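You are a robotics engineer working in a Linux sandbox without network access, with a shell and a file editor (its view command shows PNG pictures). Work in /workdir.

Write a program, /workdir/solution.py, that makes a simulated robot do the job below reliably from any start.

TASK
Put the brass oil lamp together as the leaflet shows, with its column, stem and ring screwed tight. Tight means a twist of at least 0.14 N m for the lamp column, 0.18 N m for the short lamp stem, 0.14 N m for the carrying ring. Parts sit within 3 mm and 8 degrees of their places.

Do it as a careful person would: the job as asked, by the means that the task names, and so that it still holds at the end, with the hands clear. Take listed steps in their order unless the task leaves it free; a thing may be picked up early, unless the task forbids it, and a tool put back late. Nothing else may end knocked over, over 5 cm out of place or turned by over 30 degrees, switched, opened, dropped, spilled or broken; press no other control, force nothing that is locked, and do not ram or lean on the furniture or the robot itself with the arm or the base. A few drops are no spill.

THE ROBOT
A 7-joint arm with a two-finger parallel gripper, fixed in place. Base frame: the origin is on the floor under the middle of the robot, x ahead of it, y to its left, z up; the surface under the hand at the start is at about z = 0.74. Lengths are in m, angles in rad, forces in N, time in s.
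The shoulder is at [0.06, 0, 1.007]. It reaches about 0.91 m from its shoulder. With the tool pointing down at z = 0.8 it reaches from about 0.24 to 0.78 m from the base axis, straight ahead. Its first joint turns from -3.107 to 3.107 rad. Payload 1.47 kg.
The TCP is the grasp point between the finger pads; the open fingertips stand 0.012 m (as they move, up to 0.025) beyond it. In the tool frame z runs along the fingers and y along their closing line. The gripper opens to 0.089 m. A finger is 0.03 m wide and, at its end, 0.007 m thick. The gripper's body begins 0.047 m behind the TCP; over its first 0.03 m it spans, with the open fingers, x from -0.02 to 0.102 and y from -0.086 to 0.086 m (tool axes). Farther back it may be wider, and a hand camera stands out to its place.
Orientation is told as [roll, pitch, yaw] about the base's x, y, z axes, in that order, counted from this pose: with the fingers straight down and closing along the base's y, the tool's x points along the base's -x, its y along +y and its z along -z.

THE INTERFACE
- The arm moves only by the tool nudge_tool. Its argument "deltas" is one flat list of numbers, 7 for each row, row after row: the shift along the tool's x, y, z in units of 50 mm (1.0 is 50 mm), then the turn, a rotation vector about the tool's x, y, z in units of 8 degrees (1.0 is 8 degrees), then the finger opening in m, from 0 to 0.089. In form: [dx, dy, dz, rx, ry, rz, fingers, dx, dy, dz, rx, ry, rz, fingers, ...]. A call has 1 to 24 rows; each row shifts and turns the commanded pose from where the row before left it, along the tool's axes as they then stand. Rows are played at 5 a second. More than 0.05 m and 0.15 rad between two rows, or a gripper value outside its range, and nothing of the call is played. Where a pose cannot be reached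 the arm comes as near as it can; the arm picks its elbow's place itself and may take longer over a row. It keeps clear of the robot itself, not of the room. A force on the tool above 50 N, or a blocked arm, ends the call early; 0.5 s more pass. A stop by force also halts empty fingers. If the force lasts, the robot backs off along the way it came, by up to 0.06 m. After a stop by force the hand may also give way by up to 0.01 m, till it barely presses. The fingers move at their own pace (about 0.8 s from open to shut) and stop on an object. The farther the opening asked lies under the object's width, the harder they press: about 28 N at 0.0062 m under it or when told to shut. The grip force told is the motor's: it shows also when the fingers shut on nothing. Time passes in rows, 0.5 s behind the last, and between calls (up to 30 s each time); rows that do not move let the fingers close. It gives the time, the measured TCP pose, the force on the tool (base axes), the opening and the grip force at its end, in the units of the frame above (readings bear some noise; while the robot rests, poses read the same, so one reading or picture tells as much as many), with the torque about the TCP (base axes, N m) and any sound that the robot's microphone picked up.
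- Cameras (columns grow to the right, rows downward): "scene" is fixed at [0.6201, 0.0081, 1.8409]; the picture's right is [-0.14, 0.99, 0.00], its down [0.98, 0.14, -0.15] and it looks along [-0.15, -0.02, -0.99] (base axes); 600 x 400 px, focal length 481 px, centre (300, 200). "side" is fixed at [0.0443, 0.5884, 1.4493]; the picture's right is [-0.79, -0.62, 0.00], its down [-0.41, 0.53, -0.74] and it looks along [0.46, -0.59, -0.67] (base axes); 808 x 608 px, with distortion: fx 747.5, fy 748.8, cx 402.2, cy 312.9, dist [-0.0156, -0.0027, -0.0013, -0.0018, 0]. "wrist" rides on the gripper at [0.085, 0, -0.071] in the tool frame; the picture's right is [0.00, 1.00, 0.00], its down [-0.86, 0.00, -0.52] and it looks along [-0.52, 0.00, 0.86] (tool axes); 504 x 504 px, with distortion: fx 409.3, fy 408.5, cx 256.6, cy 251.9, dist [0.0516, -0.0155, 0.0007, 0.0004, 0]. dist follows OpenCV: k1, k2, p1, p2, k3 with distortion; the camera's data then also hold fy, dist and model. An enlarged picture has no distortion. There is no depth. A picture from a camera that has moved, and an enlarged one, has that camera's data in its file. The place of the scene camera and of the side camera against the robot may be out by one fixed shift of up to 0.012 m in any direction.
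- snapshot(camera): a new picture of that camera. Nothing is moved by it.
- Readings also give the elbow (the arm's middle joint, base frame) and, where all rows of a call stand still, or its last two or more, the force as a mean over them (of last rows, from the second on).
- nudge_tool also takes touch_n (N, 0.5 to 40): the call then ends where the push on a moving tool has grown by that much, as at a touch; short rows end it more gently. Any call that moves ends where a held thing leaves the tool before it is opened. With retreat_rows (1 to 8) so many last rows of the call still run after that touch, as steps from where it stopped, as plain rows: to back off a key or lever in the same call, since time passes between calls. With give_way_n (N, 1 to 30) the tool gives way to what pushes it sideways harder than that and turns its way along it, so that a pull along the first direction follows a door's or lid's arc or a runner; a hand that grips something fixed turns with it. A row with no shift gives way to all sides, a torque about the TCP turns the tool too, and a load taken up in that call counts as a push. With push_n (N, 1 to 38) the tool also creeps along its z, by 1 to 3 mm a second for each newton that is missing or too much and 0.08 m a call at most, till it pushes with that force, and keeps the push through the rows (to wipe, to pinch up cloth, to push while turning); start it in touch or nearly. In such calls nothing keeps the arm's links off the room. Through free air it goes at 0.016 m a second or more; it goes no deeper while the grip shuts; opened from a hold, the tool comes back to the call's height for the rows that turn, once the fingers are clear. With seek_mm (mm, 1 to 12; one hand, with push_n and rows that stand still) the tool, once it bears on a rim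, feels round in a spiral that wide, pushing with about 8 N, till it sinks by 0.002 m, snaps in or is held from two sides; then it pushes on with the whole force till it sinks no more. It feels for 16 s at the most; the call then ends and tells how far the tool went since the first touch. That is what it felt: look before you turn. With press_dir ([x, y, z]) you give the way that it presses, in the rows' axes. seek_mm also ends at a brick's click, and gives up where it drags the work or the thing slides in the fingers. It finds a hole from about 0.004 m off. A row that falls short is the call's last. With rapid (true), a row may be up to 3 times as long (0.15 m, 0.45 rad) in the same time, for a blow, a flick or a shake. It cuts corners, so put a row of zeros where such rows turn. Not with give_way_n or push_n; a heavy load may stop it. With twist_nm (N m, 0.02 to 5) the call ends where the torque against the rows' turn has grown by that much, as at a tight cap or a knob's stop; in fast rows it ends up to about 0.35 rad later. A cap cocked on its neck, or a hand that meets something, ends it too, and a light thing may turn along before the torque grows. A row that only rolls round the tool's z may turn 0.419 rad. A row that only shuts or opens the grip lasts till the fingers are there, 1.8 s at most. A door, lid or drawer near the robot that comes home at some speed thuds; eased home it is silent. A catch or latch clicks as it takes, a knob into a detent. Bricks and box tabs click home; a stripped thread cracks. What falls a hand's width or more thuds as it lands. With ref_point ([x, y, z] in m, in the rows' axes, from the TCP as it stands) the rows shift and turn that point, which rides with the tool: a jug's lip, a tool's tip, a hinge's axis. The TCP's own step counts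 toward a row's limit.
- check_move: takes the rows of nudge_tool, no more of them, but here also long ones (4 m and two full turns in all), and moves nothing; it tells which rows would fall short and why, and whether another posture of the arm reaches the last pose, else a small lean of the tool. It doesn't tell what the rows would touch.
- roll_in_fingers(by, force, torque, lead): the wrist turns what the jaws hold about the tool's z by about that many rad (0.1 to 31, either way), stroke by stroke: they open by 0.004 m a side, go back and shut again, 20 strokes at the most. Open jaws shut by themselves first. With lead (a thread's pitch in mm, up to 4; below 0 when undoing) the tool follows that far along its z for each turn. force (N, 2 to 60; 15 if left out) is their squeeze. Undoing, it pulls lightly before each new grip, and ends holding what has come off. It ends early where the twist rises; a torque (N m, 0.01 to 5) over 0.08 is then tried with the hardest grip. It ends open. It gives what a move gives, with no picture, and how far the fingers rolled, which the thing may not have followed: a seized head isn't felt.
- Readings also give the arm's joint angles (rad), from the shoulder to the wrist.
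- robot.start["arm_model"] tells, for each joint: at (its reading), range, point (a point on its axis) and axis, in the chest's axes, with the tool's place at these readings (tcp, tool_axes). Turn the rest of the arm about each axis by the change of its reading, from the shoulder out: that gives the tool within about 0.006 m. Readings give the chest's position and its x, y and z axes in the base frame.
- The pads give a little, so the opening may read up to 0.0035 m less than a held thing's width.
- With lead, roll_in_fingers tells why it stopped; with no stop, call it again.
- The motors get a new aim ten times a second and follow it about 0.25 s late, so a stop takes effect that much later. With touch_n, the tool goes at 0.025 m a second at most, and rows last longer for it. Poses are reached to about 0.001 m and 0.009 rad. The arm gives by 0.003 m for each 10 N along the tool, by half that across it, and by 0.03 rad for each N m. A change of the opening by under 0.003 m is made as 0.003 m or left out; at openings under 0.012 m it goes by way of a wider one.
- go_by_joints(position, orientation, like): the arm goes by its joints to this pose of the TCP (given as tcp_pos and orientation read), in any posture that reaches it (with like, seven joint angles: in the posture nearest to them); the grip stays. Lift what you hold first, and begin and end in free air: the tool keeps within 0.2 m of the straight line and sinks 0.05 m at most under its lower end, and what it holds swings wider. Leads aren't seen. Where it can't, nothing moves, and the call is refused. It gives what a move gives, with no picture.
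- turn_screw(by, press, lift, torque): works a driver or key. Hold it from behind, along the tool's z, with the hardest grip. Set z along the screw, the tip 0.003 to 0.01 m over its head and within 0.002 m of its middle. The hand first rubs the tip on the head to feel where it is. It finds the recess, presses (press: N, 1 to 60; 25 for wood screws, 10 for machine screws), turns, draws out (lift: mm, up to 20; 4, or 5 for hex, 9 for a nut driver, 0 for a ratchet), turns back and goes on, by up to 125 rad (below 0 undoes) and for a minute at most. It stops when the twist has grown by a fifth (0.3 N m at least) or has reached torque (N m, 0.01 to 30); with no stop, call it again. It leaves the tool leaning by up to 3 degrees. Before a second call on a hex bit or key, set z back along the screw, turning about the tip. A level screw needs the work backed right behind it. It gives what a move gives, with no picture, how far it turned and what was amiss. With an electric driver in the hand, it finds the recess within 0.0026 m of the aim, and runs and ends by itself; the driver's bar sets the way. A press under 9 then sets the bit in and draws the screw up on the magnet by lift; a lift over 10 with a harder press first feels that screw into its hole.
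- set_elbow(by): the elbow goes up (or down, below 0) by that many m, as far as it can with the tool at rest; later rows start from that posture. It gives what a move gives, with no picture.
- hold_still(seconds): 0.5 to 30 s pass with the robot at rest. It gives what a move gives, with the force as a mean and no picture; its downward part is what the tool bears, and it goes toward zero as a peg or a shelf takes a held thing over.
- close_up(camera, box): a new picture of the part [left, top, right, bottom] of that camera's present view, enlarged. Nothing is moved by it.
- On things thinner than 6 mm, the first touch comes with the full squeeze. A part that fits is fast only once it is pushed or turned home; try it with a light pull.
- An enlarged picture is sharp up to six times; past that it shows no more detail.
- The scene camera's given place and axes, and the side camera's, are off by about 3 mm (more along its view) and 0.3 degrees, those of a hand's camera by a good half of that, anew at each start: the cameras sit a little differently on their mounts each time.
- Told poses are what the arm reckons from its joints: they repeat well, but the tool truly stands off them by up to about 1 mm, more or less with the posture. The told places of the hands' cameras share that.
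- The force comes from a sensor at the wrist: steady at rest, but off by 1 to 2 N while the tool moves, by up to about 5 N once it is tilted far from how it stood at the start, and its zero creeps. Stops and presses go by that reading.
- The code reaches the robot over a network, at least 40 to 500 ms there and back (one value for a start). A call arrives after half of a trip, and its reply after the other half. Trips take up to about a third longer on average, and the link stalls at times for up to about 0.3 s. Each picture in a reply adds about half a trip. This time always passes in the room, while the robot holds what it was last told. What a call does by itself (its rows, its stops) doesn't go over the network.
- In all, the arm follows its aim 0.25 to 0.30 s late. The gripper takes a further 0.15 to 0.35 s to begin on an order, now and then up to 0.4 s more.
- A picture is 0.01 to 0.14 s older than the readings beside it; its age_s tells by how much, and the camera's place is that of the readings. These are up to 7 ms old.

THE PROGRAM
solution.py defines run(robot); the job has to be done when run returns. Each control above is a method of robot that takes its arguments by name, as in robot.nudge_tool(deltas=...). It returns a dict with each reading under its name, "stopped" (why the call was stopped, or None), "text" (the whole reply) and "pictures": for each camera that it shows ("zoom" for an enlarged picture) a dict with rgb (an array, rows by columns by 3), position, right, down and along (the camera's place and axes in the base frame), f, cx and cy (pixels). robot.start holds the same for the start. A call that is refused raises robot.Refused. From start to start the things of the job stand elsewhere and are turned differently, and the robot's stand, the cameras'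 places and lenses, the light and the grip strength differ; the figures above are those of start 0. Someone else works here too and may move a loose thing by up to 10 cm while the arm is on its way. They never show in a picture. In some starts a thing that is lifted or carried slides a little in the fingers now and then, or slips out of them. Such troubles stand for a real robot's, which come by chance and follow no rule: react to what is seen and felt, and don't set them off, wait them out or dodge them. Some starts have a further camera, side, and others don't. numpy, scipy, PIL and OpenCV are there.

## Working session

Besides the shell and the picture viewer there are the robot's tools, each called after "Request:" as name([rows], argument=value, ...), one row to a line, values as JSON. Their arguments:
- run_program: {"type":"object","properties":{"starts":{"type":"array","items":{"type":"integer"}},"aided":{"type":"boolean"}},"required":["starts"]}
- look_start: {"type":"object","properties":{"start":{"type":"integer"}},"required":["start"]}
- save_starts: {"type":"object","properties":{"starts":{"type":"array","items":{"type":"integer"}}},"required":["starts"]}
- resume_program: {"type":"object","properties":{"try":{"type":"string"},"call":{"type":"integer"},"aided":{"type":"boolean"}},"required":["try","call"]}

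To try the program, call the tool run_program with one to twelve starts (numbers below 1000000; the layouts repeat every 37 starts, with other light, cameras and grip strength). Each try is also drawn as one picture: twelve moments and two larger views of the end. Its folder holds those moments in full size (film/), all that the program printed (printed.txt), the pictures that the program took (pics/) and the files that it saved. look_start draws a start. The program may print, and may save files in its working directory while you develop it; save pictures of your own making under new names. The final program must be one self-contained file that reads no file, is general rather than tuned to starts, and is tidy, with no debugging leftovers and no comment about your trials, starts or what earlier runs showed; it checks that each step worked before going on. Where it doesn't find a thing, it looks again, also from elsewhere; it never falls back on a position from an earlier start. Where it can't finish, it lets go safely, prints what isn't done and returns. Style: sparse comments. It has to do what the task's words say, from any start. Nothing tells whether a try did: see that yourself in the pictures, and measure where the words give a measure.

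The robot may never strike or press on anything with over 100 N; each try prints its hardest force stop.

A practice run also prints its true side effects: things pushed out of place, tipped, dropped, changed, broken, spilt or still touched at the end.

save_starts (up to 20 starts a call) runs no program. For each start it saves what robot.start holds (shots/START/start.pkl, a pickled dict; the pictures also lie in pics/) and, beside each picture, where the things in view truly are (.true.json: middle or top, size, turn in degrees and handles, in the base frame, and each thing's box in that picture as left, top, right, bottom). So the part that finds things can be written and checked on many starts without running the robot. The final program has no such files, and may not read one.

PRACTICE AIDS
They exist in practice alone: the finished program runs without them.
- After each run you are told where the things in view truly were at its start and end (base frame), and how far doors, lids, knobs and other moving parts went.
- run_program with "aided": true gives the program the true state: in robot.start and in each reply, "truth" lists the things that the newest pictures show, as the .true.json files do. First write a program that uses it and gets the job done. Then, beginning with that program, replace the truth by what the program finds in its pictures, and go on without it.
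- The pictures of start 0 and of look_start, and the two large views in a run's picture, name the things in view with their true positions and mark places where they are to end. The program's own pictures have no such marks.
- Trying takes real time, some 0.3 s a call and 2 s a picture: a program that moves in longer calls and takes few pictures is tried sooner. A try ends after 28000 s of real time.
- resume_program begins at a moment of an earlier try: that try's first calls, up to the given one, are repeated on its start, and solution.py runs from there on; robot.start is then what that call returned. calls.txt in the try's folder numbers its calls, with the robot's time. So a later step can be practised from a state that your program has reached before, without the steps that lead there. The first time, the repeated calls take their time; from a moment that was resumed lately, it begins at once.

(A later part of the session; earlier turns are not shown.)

```bash
cd /workdir && cat src/e_plan.py && sed -n 1,300p src/f_job.py
```

```text
# ---------------------------------------------------------------- choosing grasps

# For each part: the middle of a grip (its y is the closing line), its width, its number of turns about z, its price.
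SIDEWAYS = turn(90 * DEG * X)
GRIPS = {
    'foot': [(shift(29 * MM * Z), 36, 24, 0)],
    'column': [(shift(32 * MM * Z), 35, 36, 0)],
    'font': [(shift(28 * MM * Z), 80, 2, 0), (shift(27 * MM * Z), 16, 24, 0.3)],
    'lid': [(shift(17 * MM * Z), 24, 24, 0)],
    'stem': [(shift(26 * MM * Z), 27, 36, 0), (shift(31 * MM * Z) @ SIDEWAYS, 62, 2, 2)],
    'ring': [(shift(42 * MM * Z) @ SIDEWAYS @ turn(90 * DEG * Z), 47.5, 2, 0),
             (shift(42 * MM * Z) @ SIDEWAYS, 47.5, 12, 2), (shift(33 * MM * Z) @ SIDEWAYS, 66, 2, 2)],
    'wick holder': [(shift(20.5 * MM * Z), 15, 24, 0)],
    'shade': [(shift(82 * MM * Z), 2, 2, 0)],
}
# Where on the pad the middle of the grip lies: across it, and behind the tip.
PAD_PLACES = sorted(((x * MM, d * MM, 8 / min(d, 15 - abs(x)) - 0.7) for x in (0, -4, 4, -8, 8, -11, 11)
                     for d in (3.5, 5, 6.5, 8, 11, 14)), key=lambda place: place[2] + 20 * abs(place[0]))
BACK_OFF = 0.05


class Grasp:
    """G is the tool's pose in the part's frame."""

    def __init__(self, G, width, opening):
        self.G, self.width, self.opening = G, width, opening
        self.shut, self.open = hand_boxes(width), hand_boxes(opening)

    def suits(self, thing):
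        points = apply(inverse(self.G), thing.shape.points)
        checks = [(self.shut[:4], 0, -0.4), (self.shut[4:], 0, 1.5)] + [(self.open, d, 2) for d in (0, 0.012, 0.025)]
        return all(box_distance(boxes, points + back * Z, 3 * MM) > least * MM for boxes, back, least in checks)

    def gap(self, T, obstacles, enough):
        """The clearance of the hand as it shuts at T, and on its way there or back."""
        gap = obstacles.hand_gap(T, self.shut)
        for back in (0, 0.012, 0.03, BACK_OFF):
            if gap >= enough:
                gap = min(gap, obstacles.hand_gap(T @ shift(-back * Z), self.open))
        return gap


def tightness(gap):
    return 150 * max(0.007 - gap, 0)


def lean(T):
    return np.arccos(np.clip(-T[..., 2, 2], -1, 1))


def grasps(arm, thing):
    """Yields the ways to take a thing, the easiest first: cost, and grasps that differ only on the pads."""
    ways = []
    for middle, width, spins, price in GRIPS[thing.kind]:
        for spin, pitch in itertools.product(circle(spins), circle(36)):
            G = middle @ turn(spin * Z) @ turn(pitch * Y) @ DOWN
            T = thing.T @ G
            if lean(T) < 63 * DEG and abs(T[2, 1]) < 0.45:
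                ways.append((G, width * MM, price + 0.6 * lean(T) + 4 * abs(T[2, 1])))
    if not ways:
        return
    obstacles = arm.obstacles(thing)
    goals = [thing.T @ G @ shift(-0.02 * Z) for G, _, _ in ways]
    for cost, i, q in arm.reachable(goals, [way[2] for way in ways]):
        G, width, _ = ways[i]
        if obstacles.arm_gap(arm.chain.links(q)) < 0.02:
            continue
        found = []
        for (x, depth, price), spare in itertools.product(PAD_PLACES, (0.015, 0.008)):
            if len(found) > 7 or (found and found[-1][1].pad == (x, depth)):
                continue
            shifted = G @ shift((-x, 0, depth - fingertip(width)))
            if apply(thing.T @ shifted, box_corners(hand_boxes(width)[:2]))[..., 2].min() < TABLE + 1.0 * MM:
                continue
            grasp = Grasp(shifted, width, min(width + spare, OPEN))
            gap = grasp.gap(thing.T @ grasp.G, obstacles, 2.5 * MM)
            if gap >= 2.5 * MM and grasp.suits(thing):
                grasp.pad, grasp.q = (x, depth), q
                found.append((price + tightness(gap + 2 * MM) + 40 * (0.015 - spare), grasp))
        if found:
            yield cost, found


class Seat:
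    """Where a part is let go (T); how far above that it first meets what takes it, and how far it may fall."""

    def __init__(self, T, entry, fall=0.0, price=0.0):
        self.T, self.entry, self.fall, self.price = T, entry, fall, price

    def above(self, height):
        return shift(height * Z) @ self.T


HOVER = 0.012
STANDOFF = 0.04


def best_placing(arm, choices, seats, obstacles, limit=np.inf):
    """The cheapest way to bring the thing to one of the seats with one of these grasps: cost, grasp, seat."""
    goals = np.array([seat.above(seat.entry) @ choices[0][1].G for seat in seats])
    prices = np.where(lean(goals) < 100 * DEG, [seat.price for seat in seats] + 0.5 * lean(goals), np.inf)
    best = (limit, None, None)
    for cost, i, q in arm.reachable(goals, prices):
        seat = seats[i]
        if cost + min(price for price, _ in choices) >= best[0]:
            break
        if obstacles.arm_gap(arm.chain.links(q)) < 0.02 + seat.entry / 2:
            continue
        for price, grasp in choices:
            if cost + price >= best[0]:
                continue
            low = seat.above(seat.fall) @ grasp.G
            gap = grasp.gap(low, obstacles, 1.5 * MM)
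            for height in np.arange(0.012, seat.entry + STANDOFF, 0.012):
                if gap >= 1.5 * MM:
                    gap = min(gap, obstacles.hand_gap(shift(height * Z) @ low, grasp.shut))
            ends = [low, seat.above(seat.entry + STANDOFF) @ grasp.G, low @ shift(-BACK_OFF * Z)]
            if gap >= 1.5 * MM and cost + price + tightness(gap) < best[0] and arm.follows(q, ends):
                best = (cost + price + tightness(gap), grasp, seat)
                seat.q = q
    return best


def plan(arm, thing, seats, tried=()):
    """A grasp that brings the thing to one of the seats, or None. Grasps like those tried before cost more."""
    obstacles = arm.obstacles(thing)
    best, weighed, rivals = (np.inf, None, None), {}, 0
    for cost, choices in itertools.islice(grasps(arm, thing), 150 if seats else 0):
        if cost + 0.8 > best[0] or rivals > 12:
            break
        rivals += best[1] is not None
        first = choices[0][1]
        T = thing.T @ first.G
        cost += sum(1.5 * (np.linalg.norm(rotvec(inverse(T) @ old)) < 0.3) for old in tried)
        if not arm.follows(first.q, [T, T @ shift(-BACK_OFF * Z), shift(0.04 * Z) @ T]):
            continue
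        fresh = []
        for price, grasp in choices:
            key = (grasp.opening, *np.round(grasp.G[2 if thing.kind in ROUND else slice(3)], 3).ravel())
            if cost + price < weighed.get(key, np.inf):
                weighed[key] = cost + price
                fresh.append((price, grasp))
        if fresh:
            price, grasp, seat = best_placing(arm, fresh, seats, obstacles, best[0] - cost)
            if grasp:
                best = (cost + price, grasp, seat)
    trace('plan', thing.kind, best[0], rivals)  #DBG
    if best[1]: best[1].seat = best[2]  #DBG
    return best[1]


# ---------------------------------------------------------------- knowing where things are

FLAT = [0.01, 0.01, 0.0006, 0.003, 0.003]
FIXED = 1e-4
AXIAL = ('foot', 'column', 'lid', 'stem')
ON_FONT = ('font', 'wick holder', 'shade')


class Bench:
    """What is known of the things on the table, and the looks that keep it so."""

    def __init__(self, robot):
        self.things = []
        self.arm = Arm(robot, self.things)
        self.scene_error = np.zeros(3)
        self.emptied = []
        self.stale, self.lamp_moved = True, False

    def loose(self, kind):
        return [t for t in self.things if t.kind == kind and not t.fitted]

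    def lamp(self, *kinds):
        return [t for t in self.things if t.fitted and (t.kind in kinds or not kinds)]

    def missing(self):
        kinds = [t.kind for t in self.things]
        return [kind for kind, n in INVENTORY.items() for _ in range(n - kinds.count(kind))]

    def trial(self, pics, things, slack, reach=5 * MM, axes=np.eye(3), guess=np.eye(4)):
        """How well these things fit the pictures at best, and the motion that takes them there."""
        copies = [Thing(t.kind, guess @ t.T) for t in things]
        score = fit(pics, copies, slack, [t for t in self.things if t not in things], reach, axes)
        return score, copies[0].T @ inverse(things[0].T)

    def measure(self, pics, thing, reach=5 * MM):
        """Fits a loose thing to the pictures, within the ways that it can rest."""
        spin = FIXED if thing.kind in ROUND else 0.2
        if thing.upright:
            slack, axes = FLAT + [spin], np.eye(3)
        else:
            slack, axes = [0.01, 0.01, 0.005, spin, 0.2, 0.2], frame(Z, thing.T[:3, 2], Z)[:3, :3]
        score = fit(pics, [thing], slack, self.things, reach, axes)
        if not thing.upright and thing.points[:, 2].min() < TABLE:
            thing.T = on_table(thing.kind, thing.T)
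        return score

    def detect(self, view, kinds, known):
        found = find(view, [kind for kind in kinds if SHAPES[kind].colour in ('paper', 'wood')], known)
        for block in [t for t in known + found if t.kind == 'shade block']:
            for T in shades_in(block):
                places = [t.T[:3, 3] for t in known + found if t.kind == 'shade'] + self.emptied
                if (kinds.count('shade') > sum(t.kind == 'shade' for t in found)
                        and all(np.linalg.norm(place - T[:3, 3]) > 0.03 for place in places)):
                    found.append(Thing('shade', T))
        left = list(kinds)
        for thing in found:
            left.remove(thing.kind)
        return found + find(view, [kind for kind in left if 'brass' in SHAPES[kind].colour], known + found)

    def overview(self):
        """The table as the scene camera shows it, the arm being swung aside."""
        arm, pics = self.arm, []
        if not self.things:
            pics = arm.scene_pictures()
            arm.slide(max(0, 1.08 - arm.T[2, 3]) * Z, step=0.04)
        for side in sorted((-1.45, 1.45), key=lambda a: abs(a - arm.q[0])):
            out = level(side)
            goals = [frame(-Z, out, arm.chain.shoulder * [1, 1, 0] + r * out + 1.08 * Z) for r in (0.46, 0.52, 0.4)]
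            try:
                arm.go_to_one(goals, [0, 1, 2])
            except Setback:
                continue
            pics += arm.scene_pictures()
        pics = pics or arm.scene_pictures()
        for pic in pics:
            pic.C = shift(-self.scene_error) @ pic.C
        return plan_view(pics)

    def survey(self):
        """Finds the loose things anew."""
        view = self.overview()
        before = [t for t in self.things if not t.fitted and t is not self.arm.held
                  and view.shows(apply(t.T, t.shape.corners)).mean() > 0.7]
        self.things[:] = [t for t in self.things if t not in before]
        for new in self.detect(view, self.missing(), list(self.things)):
            same = [t for t in before if t.kind == new.kind and t.kind not in PERIOD
                    and np.linalg.norm(t.centre - new.centre) < 0.006 and t.T[:3, 2] @ new.T[:3, 2] > 0.9]
            self.things.append(same[0] if same else new)
        self.stale = False
        trace('survey; missing', self.missing(), pic=view, things=self.things)  #DBG

    def refresh(self, pic):
        """Brings the loose things that a picture from the hand shows up to date."""
        doubtful = {}
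        for thing in [t for t in self.things if not t.fitted and t is not self.arm.held]:
            share = pic.shows(thing.points).mean()
            if share > 0.1:
                before = thing.T
                score = self.measure([pic], thing, 7 * MM)
                if not score > 0.6:
                    thing.T = before
                    if share > 0.7 and np.isfinite(score) and thing.kind != 'leaflet':
                        doubtful[thing] = score
        kinds = [t.kind for t in doubtful] + [kind for kind in self.missing() if kind != 'leaflet']
        if not kinds:
            return
        self.things[:] = [t for t in self.things if t not in doubtful]
        for new in self.detect(plan_view([pic]), kinds, list(self.things)):
            doubtful[new] = np.nan_to_num(self.measure([pic], new, 7 * MM)) - 0.05
        trace('doubtful', [(t.kind, round(float(s), 2), t.centre) for t, s in doubtful.items()], pic=pic, things=self.things + list(doubtful))  #DBG
        for thing in sorted(doubtful, key=doubtful.get, reverse=True):
            twin = any(t.kind == thing.kind and np.linalg.norm(t.centre - thing.centre) < 0.014 for t in self.things)
            if thing.kind in self.missing() and doubtful[thing] > 0.3 and not twin:
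                self.things.append(thing)
        self.stale = self.stale or any(t.kind in self.missing() for t in doubtful)

    def search(self, kind):
        """Goes over the table with the hand's camera till a loose thing of this kind is found."""
        places = [r * level(a * DEG) for r, angles in ((0.4, (-60, -20, 20, 60)), (0.7, (75, 50, 25, 0, -25, -50)))
                  for a in angles]
        for tilt, place in itertools.product((0, 0.55), places):
            try:
                self.arm.look(place + TABLE * Z, 0.45, [slanted(tilt, heading(place) + np.pi / 2)])
            except Setback:
                continue
            self.refresh(self.arm.picture())
            if self.loose(kind):
                return
        raise Setback(f'no {kind} is to be found')

    def in_sight(self, thing):
        """A test for tool poses: whether the hand's camera sees most of the thing from there."""
        points = thing.points[::len(thing.shape.points) // 30 + 1]
        others = [t for t in self.things if t not in (thing, self.arm.held) and t.points[:, 2].max() > TABLE + 0.03]

        def hidden(eye):
            return np.any([t.shape.hides(apply(inverse(t.T), points), apply(inverse(t.T), eye)) for t in others], 0)

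        anyway = np.all([hidden(thing.centre - 0.3 * slanted(0.7, angle)) for angle in circle(6)], 0)
        return lambda T: np.mean(hidden((T @ self.arm.mount)[:3, 3]) & ~anyway) < 0.3

    def locate(self, kind, tried=()):
        """Looks at the nearest loose thing of this kind from above; gives it with the picture."""
        arm = self.arm
        if self.stale or not self.loose(kind):
            self.survey()
        if not self.loose(kind):
            self.search(kind)
        thing = min(self.loose(kind), key=lambda t: np.linalg.norm(t.centre - arm.chain.shoulder)
                    + 0.15 * sum(np.linalg.norm(T[:3, 3] - t.centre) < 0.03 for T in tried))
        sights = [-Z]
        if kind == 'shade' and thing.upright:
            sights = [slanted(0.5, heading(side * thing.T[:3, 1])) for side in (-1, 1)]
        for _ in range(2):
            arm.look(thing.centre, 0.28, sights, test=self.in_sight(thing))
            self.refresh(arm.picture())
            if self.stale or not self.loose(kind):
                break
            place = thing.centre
            thing = min(self.loose(kind), key=lambda t: np.linalg.norm(t.centre - place))
            if np.linalg.norm(thing.centre - place) < 0.06:
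                pic = arm.picture(thing.centre, thing.shape.radius + 0.012)
                score = self.measure([pic], thing)
                trace('locate', kind, score, thing.centre, lean(thing.T @ DOWN) / DEG, pic=pic, things=[thing])  #DBG
                if score > 0.55:
                    return thing, pic
                self.things.remove(thing)
                break
        raise Setback(f'the {kind} cannot be made out')

    def set_up(self):
        """Finds the foot, and from views all round it, how the hand's camera truly sits."""
        arm = self.arm
        arm.fingers(OPEN)
        if not self.things:
            self.survey()
            self.match_cameras()
        foot, pic = self.locate('foot')
        pics = [pic]
        out = unit((foot.centre - arm.chain.shoulder) * [1, 1, 0])
        leans = np.arange(0, 41, 5) * DEG
        for height, rolls in ((0.16, (2.0, -2.0)), (0.07, (-2.0, 0, 2.0))):
            arm.go_to_one([frame(slanted(a, heading(out)), out, foot.centre) @ shift(-(height + 0.008) * Z)
                           for a in leans], 10 * leans, margin=0.015)
            for roll in rolls:
                try:
                    arm.travel(np.r_[arm.q[:6], roll], arm.T @ turn((roll - arm.q[6]) * Z))
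                except Setback:
                    continue
                pics.append(arm.picture(foot.centre, 0.085))
        scores = [self.trial([pic], [foot], FLAT + [FIXED], 4 * MM)[0] for pic in pics]
        if len(pics) < 4 or not np.min(scores) > 0.6:
            raise Setback('the foot was not seen from all round')
        told = pic.C
        score = fit(pics, [foot], [0.005, 0.005, 0.0003, 1e-3, 1e-3, FIXED], lens=[0.001] * 3 + [0.004] * 3)
        arm.lens = arm.lens @ inverse(told) @ pic.C
        foot.T = shift([*foot.T[:2, 3], TABLE])
        foot.fitted = foot.checked = True
        trace('lens', score, scores, arm.lens[:3, 3] * 1000, rotvec(arm.lens) / DEG, foot.T[:3, 3], self.scene_error, np.median(arm.offsets, 0) * 1000)  #DBG

    def match_cameras(self):
        """Takes the scene camera's error from where the hand's camera sees the foot."""
        for foot in self.loose('foot'):
            self.arm.look(foot.centre, 0.3)
            score, motion = self.trial([self.arm.picture()], [foot], [0.02, 0.02, 0.0003, 1e-3, 1e-3, FIXED], 0.022)
            if score > 0.7:
                self.scene_error = (foot.centre - apply(motion, foot.centre)) * [1, 1, 0]
                for thing in self.things:
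                    thing.T = shift(-self.scene_error) @ thing.T

    def track_lamp(self, pics, reach=8 * MM):
        """Fits the lamp to the pictures; its font may have turned as well."""
        core = [t for t in self.lamp(*AXIAL) if t.checked]
        score, motion = self.trial(pics, core, [reach, reach, 0.3 * MM] + [FIXED] * 3, reach)
        way = (apply(motion, core[0].centre) - core[0].centre) * [1, 1, 0]
        self.lamp_moved = not score > 0.55
        trace('track', score, way * 1000)  #DBG
        if self.lamp_moved:
            raise Setback('the lamp is not where it was')
        for thing in self.lamp():
            thing.T = shift(way) @ thing.T
        for font in self.lamp('font'):
            best = (0, 0)
            for angle in sorted(np.arange(-80, 91, 10) * DEG, key=abs):
                score, motion = self.trial(pics, [font], [0.4 * MM] * 3 + [0.002, 0.002, 0.1], 7 * MM,
                                           guess=about(font.centre, turn(angle * Z)))
                best = max(best, (np.nan_to_num(score), rotvec(motion)[2]))
                if best[0] > 0.75:
                    break
            trace('font turned', best[0], best[1] / DEG, angle / DEG)  #DBG
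            for thing in self.lamp(*ON_FONT):
                thing.T = about(font.centre, turn(best[1] * Z)) @ thing.T

    def find_lamp(self):
        arm, foot = self.arm, self.lamp('foot')[0]
        for take in (self.lamp_view, self.overview):
            known = [t for t in self.things if not t.fitted and np.linalg.norm(t.centre - foot.centre) > 0.2]
            for seen in find(take(), ['foot'], known):
                way = (seen.centre - foot.centre) * [1, 1, 0]
                for thing in self.lamp():
                    thing.T = shift(way) @ thing.T
                arm.look(foot.centre, 0.42)
                try:
                    return self.track_lamp([arm.picture()], 0.022)
                except Setback:
                    continue
        raise Setback('the lamp is not to be found')

    def lamp_view(self):
        self.arm.look(self.lamp('foot')[0].centre, 0.45)
        return plan_view([self.arm.picture()])


# ---------------------------------------------------------------- the job

PITCH = 1.25 * MM
THREAD = 3 * PITCH
# For each screwed part: the twist asked for, and the width and the fingertips' height at which it is turned.
SCREWED = {'column': (0.14, 32, 56.5), 'stem': (0.18, 27, 19), 'ring': (0.14, 8, 33)}
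# For each part on the lamp's axis: its height above the table, and how far it slides over the part below.
STACK = {'column': (32, 12), 'font': (92, 65.5), 'lid': (126, 31.5), 'stem': (146, 11.5), 'ring': (196, 12)}
STEPS = ['column', 'font', 'lid', 'stem', 'ring'] + ['wick holder'] * 4 + ['shade'] * 2


class Job(Bench):
    def __init__(self, robot):
        super().__init__(robot)
        self.grasp, self.tried, self.misses = None, [], 0
        self.hold_score = 1.0
        self.finished = False

    def to_do(self):
        left = list(STEPS)
        for thing in self.lamp(*STEPS):
            if thing.checked:
                left.remove(thing.kind)
        return left

    def step(self):
        unchecked = [t for t in self.lamp() if not t.checked]
        if not self.lamp():
            self.set_up()
        elif self.lamp_moved:
            self.find_lamp()
        elif self.arm.held:
            self.deliver()
        elif unchecked and unchecked[0].kind in SCREWED and not unchecked[0].tight:
            self.screw(unchecked[0])
        elif unchecked:
            self.confirm(unchecked[0])
        elif self.to_do():
            self.fetch(self.to_do()[0])
        else:
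            self.inspect()

    def work(self):
        """Goes step by step till the lamp is finished, or till too many steps in a row have brought nothing."""
        least, idle, reason = len(STEPS), 0, 'it made no headway'
        while not self.finished and idle < 30:
            try:
```

```bash
cd /workdir && sed -n 300,612p src/f_job.py; cat dev/dbg.py dev/holdset.py dev/thold.py dev/build.py dev/log.sh dev/dl.py dev/show.py
```

```text
            try:
                self.step()
            except Setback as setback:
                trace('SETBACK', setback)  #DBG
                reason = setback
            idle += 1
            if len(self.to_do()) < least:
                least, idle, self.tried = len(self.to_do()), 0, []
        return None if self.finished else reason

    # ------------------------------------------------------------ taking and putting down

    def fetch(self, kind):
        thing, pic = self.locate(kind, self.tried)
        grasp = (plan(self.arm, thing, self.seats(kind), self.tried)
                 or plan(self.arm, thing, self.spots(thing), self.tried))
        self.tried.append(thing.T @ grasp.G if grasp else shift(thing.centre))
        if grasp is None:
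            raise Setback(f'the {kind} cannot be taken where it lies')
        self.pick(thing, grasp, pic)

    def pick(self, thing, grasp, pic):
        arm, self.grasp = self.arm, grasp
        arm.fingers(grasp.opening)
        arm.go_near(grasp.q, thing.T @ grasp.G @ shift(-BACK_OFF * Z))
        before = thing.centre
        close = arm.picture(thing.centre, thing.shape.radius + 0.012)
        self.measure([pic, close], thing, 3 * MM)
        score = support([close], [thing], self.things)
        trace('pick', thing.kind, score, (thing.centre - before) * 1000, 'lean', lean(arm.T) / DEG, grasp.pad, grasp.width, arm.q, pic=close, things=[thing])  #DBG
        if score < 0.5 or np.linalg.norm(thing.centre - before) > 6 * MM:
            raise Setback(f'the {thing.kind} is not where it was')
        goal = thing.T @ grasp.G
        lowest = apply(goal, box_corners(grasp.shut[:2]))[..., 2].min()
        goal = shift(max(0, TABLE + 1.0 * MM - lowest) * Z) @ goal
        arm.move(goal @ shift(-0.035 * Z), rest=0)
        if arm.move(goal, step=0.004, touch_n=7) and np.linalg.norm(arm.T[:3, 3] - goal[:3, 3]) > 2.5 * MM:
            self.let_go()
            raise Setback(f'the hand met something on its way to the {thing.kind}')
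        arm.fingers(0)
        trace('shut', arm.width, arm.reply['grip_force'], arm.reply['ft_force'], (arm.T[:3, 3] - goal[:3, 3]) * 1000)  #DBG
        if not -4.5 * MM < arm.width - grasp.width < 2.5 * MM:
            self.let_go()
            raise Setback(f'the fingers missed the {thing.kind}')
        arm.hold = inverse(arm.T) @ thing.T
        arm.hold[1, 3] = inverse(grasp.G)[1, 3]
        arm.held, arm.held_width = thing, arm.width
        self.hold_score, self.misses = 1.0, 0
        if thing.kind == 'shade':
            self.emptied.append(thing.T[:3, 3])
        arm.slide(0.04 * Z, step=0.01)
        self.check_hold()

    def check_hold(self):
        """Measures how the thing lies in the fingers."""
        arm, thing, grasp = self.arm, self.arm.held, self.grasp
        pics, axes = [arm.picture(thing.centre, thing.shape.radius + 0.012)], arm.T[:3, :3]
        score, motion = self.trial(pics, [thing], [0.6 * MM, 0.3 * MM, 0.6 * MM, 0.006, 0.015, 0.006], 2 * MM, axes)
        firm = score  #DBG
        if score < min(0.72, self.hold_score - 0.08):
            pivot, bar = apply(arm.T, (grasp.pad[0], 0, fingertip(grasp.width) - grasp.pad[1])), score + 0.08
            for angle, drop in itertools.product((0, -12, 12, -25, 25, -40, 40), (0, 0.007)):
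                guess = shift(-drop * Z) @ about(pivot, turn(angle * DEG * axes[:, 1]))
                slid = self.trial(pics, [thing], [4 * MM, 0.5 * MM, 4 * MM, 0.02, 0.15, 0.02], 5 * MM, axes, guess)
                if slid[0] > bar:
                    score, motion = slid
                    bar = score + 0.02
        trace('hold', thing.kind, firm, score, (apply(motion, thing.centre) - thing.centre) @ axes * 1000, rotvec(motion) @ axes / DEG, arm.width, pic=pics[0], things=[Thing(thing.kind, motion @ thing.T)])  #DBG
        if score < 0.4:
            self.misses += 2
            raise Setback(f'the {thing.kind} is not seen in the fingers')
        thing.T, self.hold_score = motion @ thing.T, np.nan_to_num(score)
        arm.hold = inverse(arm.T) @ thing.T
        grasp.G = inverse(arm.hold)

    def let_go(self):
        arm = self.arm
        arm.held = None
        arm.fingers(self.grasp.opening)
        arm.move(arm.T @ shift(-BACK_OFF * Z), step=0.012)

    def spots(self, thing, rest=None):
        """Free places on the table, within easy reach, where the thing could rest."""
        obstacles = self.arm.obstacles(thing)
        hull = ConvexHull([t.centre[:2] for t in self.things if t is not thing]).equations
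        places = np.array([self.arm.chain.shoulder * [1, 1, 0] + r * level(a * DEG) + (TABLE + 0.01) * Z
                           for r in np.arange(0.3, 0.66, 0.03) for a in range(-75, 76, 4)])
        room = obstacles.tree.query(places)[0] - thing.shape.radius
        outside = (places[:, :2] @ hull[:, :2].T + hull[:, 2]).max(1)
        prices = 25 * np.maximum(0.06 - room, 0) + 30 * np.maximum(outside + 0.02, 0)
        prices += np.linalg.norm(places - thing.centre, axis=1) + 100 * ((room < 0.012) | (outside > 0.01))
        rest, seats, chosen = resting(thing) if rest is None else rest, [], []
        for i in np.argsort(prices):
            if prices[i] < 100 and len(chosen) < 5 and all(np.linalg.norm(places[i] - p) > 0.06 for p in chosen):
                chosen.append(places[i])
                for angle in circle(12):
                    T = on_table(thing.kind, shift(places[i]) @ turn(angle * Z) @ rest)
                    seats.append(Seat(T, 0.0, 2 * MM, prices[i] + 1.0 * (1 + T[:3, 2] @ unit(places[i] * [1, 1, 0]))))
        return seats

    def placing(self, seats):
        return best_placing(self.arm, [(0, self.grasp)], seats, self.arm.obstacles())[2] if seats else None

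    def put_down(self):
        """Sets the held thing down on the table."""
        arm, thing, grasp = self.arm, self.arm.held, self.grasp
        hanging = swung(arm.T[:3, 2], -Z) @ shift(-thing.centre) @ thing.T
        raised = [Seat(seat.above(0.01), 0.0, price=seat.price) for seat in self.spots(thing, hanging)]
        seat = self.placing(self.spots(thing)) or self.placing(raised)
        if seat is None:
            raise Setback(f'there is no place to put the {thing.kind} down')
        arm.go_near(seat.q, seat.above(STANDOFF) @ grasp.G)
        arm.move(seat.above(8 * MM) @ grasp.G, step=0.012)
        arm.slide(-0.024 * Z, step=1.5 * MM, touch_n=4, rest=0)
        thing.T = on_table(thing.kind, shift(thing.centre) @ resting(thing))
        trace('put down', thing.kind, thing.centre)  #DBG
        self.let_go()

    # ------------------------------------------------------------ fitting parts

    def seats(self, kind):
        foot = self.lamp('foot')[0].T
        if kind in STACK:
            height, entry = np.multiply(STACK[kind], MM)
            free = THREAD * (kind in SCREWED)
            across = heading(foot[:3, 3] - self.arm.chain.shoulder) + np.pi / 2
            return [Seat(shift(foot[:3, 3] + (height + free) * Z) @ turn(a * Z), entry - free,
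                         price=(kind == 'font') * abs(wrap(a - across, np.pi))) for a in circle(24)]
        font = self.lamp('font')[0].T
        if kind == 'wick holder':
            seats = [Seat(font @ cup @ shift(24 * MM * Z) @ turn(a * Z), 12 * MM, 2 * MM)
                     for cup in CUPS for a in circle(18)]
        else:
            seats = [Seat(font @ slot @ shift(18 * MM * Z) @ turn(a * Z), 18 * MM) for slot in SLOTS for a in circle(2)]
        return [seat for seat in seats if all(np.linalg.norm(t.T[:2, 3] - seat.T[:2, 3]) > 0.02 for t in self.lamp(kind))]

    def deliver(self):
        arm, thing = self.arm, self.arm.held
        seat = self.placing(self.seats(thing.kind)) if self.misses < 4 else None
        if seat is None:
            return self.put_down()
        self.misses += 1
        self.aim(seat)
        if not self.insert(seat):
            arm.slide((seat.entry + HOVER - self.height_over(seat)) * Z, step=0.005)
            raise Setback(f'the {thing.kind} does not go in')
        thing.T, thing.fitted = seat.T, True
        self.let_go()

    def aim(self, seat):
        """Brings the held part over its seat, measuring both on the way."""
        arm, grasp, kind = self.arm, self.grasp, self.arm.held.kind
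        arm.go_near(seat.q, seat.above(seat.entry + STANDOFF) @ grasp.G)
        planned, pics = grasp.G, []
        for height, radius in ((STANDOFF, 0.075), (HOVER, 0.06)):
            if pics:
                arm.move(seat.above(seat.entry + height) @ grasp.G, step=0.012)
            pics.append(arm.picture(seat.above(seat.entry)[:3, 3], radius))
            self.check_hold()
            if (np.linalg.norm(rotvec(inverse(planned) @ grasp.G)) > 4 * DEG
                    or np.linalg.norm(planned[:3, 3] - grasp.G[:3, 3]) > 3 * MM):
                self.misses -= 0.5
                raise Setback(f'the {kind} has shifted in the fingers')
        parts = self.lamp(*AXIAL) if kind in STACK else self.lamp('font')
        slack = [2 * MM, 2 * MM, 0.4 * MM] + ([FIXED] * 3 if kind in STACK else [0.004, 0.004, 0.03])
        score, motion = self.trial(pics, parts, slack, 3 * MM)
        trace('target', score, (apply(motion, seat.T[:3, 3]) - seat.T[:3, 3]) * 1000, rotvec(motion) / DEG, arm.q, pic=pics[-1], things=[Thing(t.kind, motion @ t.T) for t in parts] + [arm.held])  #DBG
        if score < 0.45:
            self.lamp_moved = True
            arm.slide(STANDOFF * Z)
            raise Setback('the lamp is not where it was')
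        if np.isfinite(score):
            seat.T = motion @ seat.T

    def height_over(self, seat):
        return self.arm.held.T[2, 3] - seat.T[2, 3]

    def sink(self, seat, by):
        """Lowers the held part till it bears on something, by so much at most."""
        far = by > 0.02
        self.arm.slide(-by * Z, step=(2.5 if far else 1.2) * MM, touch_n=6 if far else 4, rest=0)
        trace('sink', by, self.height_over(seat) * 1000, self.arm.reply['ft_force'], self.arm.reply['wrist_torque'])  #DBG
        return self.height_over(seat)

    def insert(self, seat):
        arm = self.arm
        entered = seat.entry - min(5 * MM, seat.entry / 2)
        for _ in range(2):
            arm.move(seat.above(seat.entry + 2.5 * MM) @ self.grasp.G, step=0.005)
        height = self.sink(seat, min(seat.entry + 4.5 * MM, 0.015))
        if height > entered:
            arm.play([np.zeros(6)] * 2, push_n=8, seek_mm=3, press_dir=(-Z @ arm.T[:3, :3]).tolist())
            height = self.height_over(seat)
            trace('SEEK', height * 1000, (arm.held.T[:3, 3] - seat.T[:3, 3]) @ arm.T[:3, :3] * 1000)  #DBG
        for _ in range(3):
            if entered >= height > seat.fall + 1.5 * MM:
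                height = self.sink(seat, height + 2 * MM)
        return height <= seat.fall + 2.5 * MM

    # ------------------------------------------------------------ screwing

    def twist(self, thing, angle, rate, torque, lead=PITCH):
        """Turns the gripped part along its thread; gives whether the twist rose to this torque."""
        arm, start, n = self.arm, self.arm.T, int(abs(angle) / rate) + 1
        stopped = arm.play([np.array([0, 0, lead / (2 * np.pi), 0, 0, 1]) * angle / n] * n, twist_nm=torque)
        turned = wrap(rotvec(inverse(start) @ arm.T)[2] - angle / 2) + angle / 2
        left = thing.T[2, 3] - self.proper_place(thing)[2, 3]
        thing.T = shift(-min(turned * lead / (2 * np.pi), left) * Z) @ thing.T @ turn(-turned * Z)
        trace('twist', angle, turned, arm.reply['wrist_torque'], arm.reply['ft_force'], arm.T[:3, 3] * 1000, arm.width, arm.q[6])  #DBG
        return 'torque' in (stopped or '')

    def screw(self, thing):
        """Turns a part home from above, stroke by stroke, and tightens it."""
        arm = self.arm
        asked, width, tips = SCREWED[thing.kind]
        width, flat = width * MM, thing.kind == 'ring'
        clear, rise = 0.058 if flat else width + 0.012, 0.07 if thing.kind == 'column' else 0.045

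        def grip(across, higher=0.0):
            return frame(-Z, across, thing.T[:3, 3] + (tips * MM + fingertip(width) + higher) * Z)

        yaw = heading(thing.T[:3, 3] - arm.chain.shoulder) + (0.4 if flat else 2.7)
        if flat:
            yaw -= (yaw - heading(thing.T[:3, 0])) % np.pi
        arm.fingers(clear)
        arm.go_to_one([grip(level(yaw), rise)], [0], margin=0.004)
        try:
            arm.move(grip(level(yaw), 0.008), step=0.015)
            if arm.move(grip(level(yaw)), step=0.002, touch_n=5) and arm.T[2, 3] > grip(X, 2.5 * MM)[2, 3]:
                raise Setback(f'the {thing.kind} stands too high to be screwed')
            snug = False
            for stroke in range(16 if flat else 10):
                arm.fingers(0)
                if not -4.5 * MM < arm.width - width < 3 * MM:
                    raise Setback(f'the fingers missed the {thing.kind}')
                if flat and not stroke:
                    wanted = heading(self.lamp('font')[0].T[:3, 0]) - 5 * DEG
                    self.twist(thing, -((wanted - heading(thing.T[:3, 0])) % np.pi), 0.35, 0.1, lead=0)
                if snug:
                    arm.slide(-2 * MM * Z)
                    thing.tight, snug = self.twist(thing, min(2.8 - arm.q[6], 0.8), 0.025, 1.6 * asked), False
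                    arm.slide(2 * MM * Z)
                    if thing.tight:
                        return
                else:
                    snug = self.twist(thing, 2.8 - arm.q[6], 0.35, 0.1)
                if snug:
                    thing.T = shift((arm.T[:3, 3] - thing.T[:3, 3]) * [1, 1, 0]) @ thing.T
                arm.fingers(clear)
                back = np.pi * (arm.q[6] > 0.35) if flat else max(arm.q[6] - 1.5, 0) if snug else arm.q[6] + 2.8
                n = int(back / 0.41) + 1
                arm.play([np.array([0, 0, -3 * MM, 0, 0, 0])] + [np.array([0, 0, 0, 0, 0, -back / n])] * n)
                arm.move(grip(arm.T[:3, 0]), rest=0)
            raise Setback(f'the {thing.kind} does not get tight')
        finally:
            arm.fingers(clear)
            arm.slide(rise * Z)

    # ------------------------------------------------------------ checking

    def proper_place(self, thing):
        """Where a fitted part belongs, turned as it is."""
        if thing.kind not in STACK:
            return thing.T
        place = self.lamp('foot')[0].T[:3, 3] + STACK[thing.kind][0] * MM * Z
        return shift(place) @ turn(heading(thing.T[:3, 0]) * Z)

    def sits_right(self, pics, thing):
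        """Whether the pictures show a part in its place, and where they show it, if anywhere near."""
        guess = self.proper_place(thing) @ inverse(thing.T)
        spin = FIXED if thing.kind in ROUND else 0.1
        score, motion = self.trial(pics, [thing], [0.4 * MM, 0.4 * MM, 4 * MM, 0.01, 0.01, spin], guess=guess)
        off = (motion @ thing.T)[:3, 3] - (guess @ thing.T)[:3, 3]
        trace('sits', thing.kind, score, off * 1000, rotvec(motion @ inverse(guess)) / DEG, pic=pics[-1], things=[Thing(thing.kind, motion @ thing.T)])  #DBG
        return score > 0.55 and np.linalg.norm(off) < 2.5 * MM

    def side_look(self, thing, angles):
        arm = self.arm
        arm.look(thing.centre, 0.25, [slanted(45 * DEG, angle) for angle in angles], test=self.in_sight(thing))
        self.track_lamp([arm.picture()])
        return arm.picture(thing.centre, thing.shape.radius + 0.02)

    def confirm(self, thing):
        """Looks whether a part sits in its place; one that does not is taken as loose again."""
        pic = self.side_look(thing, circle(12))
        thing.checked = self.sits_right([pic], thing)
        if not thing.checked:
            pic = self.side_look(thing, heading(pic.C[:3, 2]) + np.array([-1.5, 1.5]))
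            thing.checked = self.sits_right([pic], thing)
        if thing.checked:
            thing.T = self.proper_place(thing)
            return
        self.things.remove(thing)
        raise Setback(f'the {thing.kind} does not sit in its place')

    def inspect(self):
        self.finished = True


def resting(thing):
    """The thing's nearest way of resting on a bare table, round the origin."""
    axis = thing.T[:3, 2]
    stands = thing.kind not in LYING or (axis[2] > 0.7 and thing.kind not in ('ring', 'shade'))
    tilt = 0 if stands else LYING[thing.kind] * DEG
    return swung(axis, -slanted(tilt, heading(-axis))) @ shift(-thing.centre) @ thing.T


def run(robot):
    job = Job(robot)
    trace(job=job)  #DBG
    reason = job.work()
    if reason:
        print(f'Not done: {", ".join(job.to_do())}; {reason}.')
import os, pickle, time
np.set_printoptions(precision=3, suppress=True, linewidth=200)
_J = {'n': 0, 'job': None}
def _fmt(x):
    if isinstance(x, (float, np.floating)): return '%.4g' % x
    if isinstance(x, (list, tuple)) and x and all(isinstance(v, (float, np.floating)) for v in x): return str(np.array(x))
    return str(x)
def trace(*a, pic=None, things=(), job=None):
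    if job is not None:
        _J['job'] = job; return
    j = _J['job']
    if j is None: return
    tag = ''
    if pic is not None:
        _J['n'] += 1; tag = '#%d' % _J['n']
        os.makedirs('dbg', exist_ok=True)
        im = (255 * (pic.rgb[:, :, ::-1] / 255.) ** 0.8).astype(np.uint8)
        im[pic.seen == 0] = im[pic.seen == 0] // 2 + np.array([50, 0, 0], np.uint8)
        for t in things:
            c = edge_clues(pic, t, list(things) + [o for o in j.things if o.kind != t.kind or np.linalg.norm(o.centre - t.centre) > 0.02], 1.5 * MM)
            if c:
                for u, r in zip(pic.project(c[0]), c[2]):
                    cv2.circle(im, (int(u[0] * 8), int(u[1] * 8)), 6, (255, 0, 255) if r else (255, 255, 0), -1, cv2.LINE_AA, 3)
        cv2.imwrite('dbg/%03d_%s.jpg' % (_J['n'], '_'.join(str(x).replace(' ', '') for x in a[:2] if isinstance(x, str))), im)
        if pic.tool is not None:
            pickle.dump(dict(jpg=cv2.imencode('.png', pic.rgb)[1], C=pic.C, f=pic.f, middle=pic.middle, seen=np.packbits(pic.seen), tool=pic.tool,
                             shown=[(t.kind, t.T) for t in things], all=[(t.kind, t.T, t.fitted) for t in j.things]), open('dbg/%03d.pkl' % _J['n'], 'wb'))
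    print('%6.1f c%d' % (j.arm.reply['time_s'], _J.get('calls', 0)), ' '.join(_fmt(x) for x in a), tag, flush=True)
class _Counted:
    def __init__(s, r): s.__dict__['r'] = r
    def __getattr__(s, n):
        v = getattr(s.r, n)
        if n in ('start', 'Refused'): return v
        def call(**k):
            out = v(**k); _J['calls'] = _J.get('calls', 0) + 1; return out
        return call
_step = Job.step
def _saving(self):
    a = self.arm
    robot, a.robot = a.robot, None
    cams, a.cameras = a.cameras, {k: dict(v, rgb=np.zeros(v['rgb'].shape[:2] + (0,), np.uint8)) for k, v in a.cameras.items()}
    shapes = [t.shape for t in self.things]
    for t in self.things: t.shape = None
    enc = lambda o: None if o is None else dict(o.__dict__)
    pickle.dump(dict(things=[enc(t) for t in self.things], arm={k: v for k, v in a.__dict__.items() if k not in ('things', 'chain', 'held')}, chain=enc(a.chain),
                     held=self.things.index(a.held) if a.held else None, grasp=self.grasp and {k: v for k, v in self.grasp.__dict__.items() if k != 'seat'},
                     rest={k: v for k, v in self.__dict__.items() if k not in ('things', 'arm', 'grasp')}, calls=_J.get('calls', 0), n=_J['n']), open('state_%d.pkl' % _J.get('calls', 0), 'wb'))
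    for t, s in zip(self.things, shapes): t.shape = s
    a.robot, a.cameras = robot, cams
    trace('--')
    return _step(self)
Job.step = _saving
def _restore(path, robot):
    S = pickle.load(open(path, 'rb'))
    def make(c, d):
        o = c.__new__(c); o.__dict__.update(d); return o
    job = make(Job, S['rest']); job.things = [make(Thing, dict(d, shape=SHAPES[d['kind']])) for d in S['things']]
    job.grasp = S['grasp'] and make(Grasp, S['grasp'])
    job.arm = make(Arm, dict(S['arm'], things=job.things, chain=make(Chain, S['chain']), robot=robot, held=None if S['held'] is None else job.things[S['held']]))
    _J['calls'], _J['n'] = S['calls'], S['n']
    return job
_run = run
def run(robot):
    robot = _Counted(robot)
    if robot.start['time_s'] < 0.5: return _run(robot)
    job = _restore(open('/workdir/dev/resume.txt').read().strip(), robot)
    trace(job=job)
    print(job.work())
from dl import *
import re
def collect(runs):
    """(pic, thing at its true pose, others, tag) for hold pictures, while no alarm has spoilt the chain"""
    out=[]
    for r in runs:
        d=rundir(r);ok=False;hold=None
        for line in open(d+'/printed.txt'):
            if ' shut ' in line: ok=True;hold=None
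            m=re.search(r' hold ([a-z ]+?) ([0-9.]+|nan) ([0-9.]+|nan) .*#(\d+)',line)
            if m and ok:
                p,sh,al=pk(r,int(m[4]));kind=m[1]
                t=min((t for t in al if t.kind==kind),key=lambda t:np.linalg.norm(t.centre-p.tool[:3,3]))
                if m[2]==m[3]: t.T=sh[0].T;hold=inverse(p.tool)@t.T
                elif hold is not None: t.T=p.tool@hold
                out.append((p,t,[o for o in al if o is not t],f'{r}#{m[4]}'))
    return out
from holdset import *
S=collect([23])
print(len(S))
def hits(pic,t,others):
    c=edge_clues(pic,t,others,1.5*MM)
    _,_,rim,places,strength,pixel=c
    near=abs(places)<max(0.5*MM*t.shape.step**0.7,1.2*pixel)
    return ramp((strength*near).max(1),0.03,0.2),rim
for p,t,o,tag in S:
    h,rim=hits(p,t,o);print(tag,t.kind,len(h),rim.sum(),h[rim].mean().round(2),h[~rim].mean().round(2),end=' | ')
import glob,sys
src=''.join(open(f).read() for f in sorted(glob.glob('/workdir/src/*.py')))
open('/workdir/dev/lamp.py','w').write(src+'\ndef trace(*a,**k): pass\n')
if len(sys.argv)>1:
    if sys.argv[1]=='final': out=''.join(l for l in src.splitlines(True) if '#DBG' not in l).rstrip()+'\n'
    else: out=src.rstrip()+'\n\n'+open(sys.argv[1]).read()
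    open('/workdir/solution.py','w').write(out)
#!/bin/bash
# usage: log.sh run [from-time] [to-time]
d=$(ls -d /workdir/runs/$(printf %03d $1)_*); awk -v a=${2:-0} -v b=${3:-1e9} '($1+0>=a && $1+0<=b) || $1+0==0' $d/printed.txt | grep -v -- ' -- $' | grep -v 'stopped: stopped in row .*\(force on the tool changed\|torque grew\)' | sed 's/  */ /g; s/\[ /[/g; s/ \]/]/g' | cut -c1-200
from viz import *
def loadpic(f):
    d=pickle.load(open(f,'rb'));rgb=cv2.imdecode(d['jpg'],1)
    p=Picture(rgb,d['C'],d['f'],*(d['middle']+0.5),np.unpackbits(d['seen'])[:rgb.shape[0]*rgb.shape[1]].reshape(rgb.shape[:2]));p.tool=d['tool']
    al=[Thing(k,T) for k,T,f in d['all']]
    for t,x in zip(al,d['all']): t.fitted=x[2]
    return p,[Thing(*x) for x in d['shown']],al
def rundir(r): return sorted(glob.glob(f'/workdir/runs/{int(r):03d}_*'))[0]
def pk(r,n): return loadpic(f'{rundir(r)}/dbg/{n:03d}.pkl')
import sys,glob
sys.path.insert(0,'/workdir/dev')
from sheet import sheet
import cv2
r=sys.argv[1];d=r if '/' in r else sorted(glob.glob(f'/workdir/runs/{int(r):03d}_*'))[0]
ims=[]
for n in sys.argv[4:]:
    a,b=(n.split('-')+[n])[:2]
    for k in range(int(a),int(b)+1):
        for f in glob.glob(f'{d}/dbg/{k:03d}_*.jpg'):
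            im=cv2.imread(f);cv2.putText(im,f.split('/')[-1][:-4],(5,25),0,0.8,(255,255,255),2);ims.append(im)
sheet(ims,'/workdir/view/a.png',int(sys.argv[2]),int(sys.argv[3]))
```

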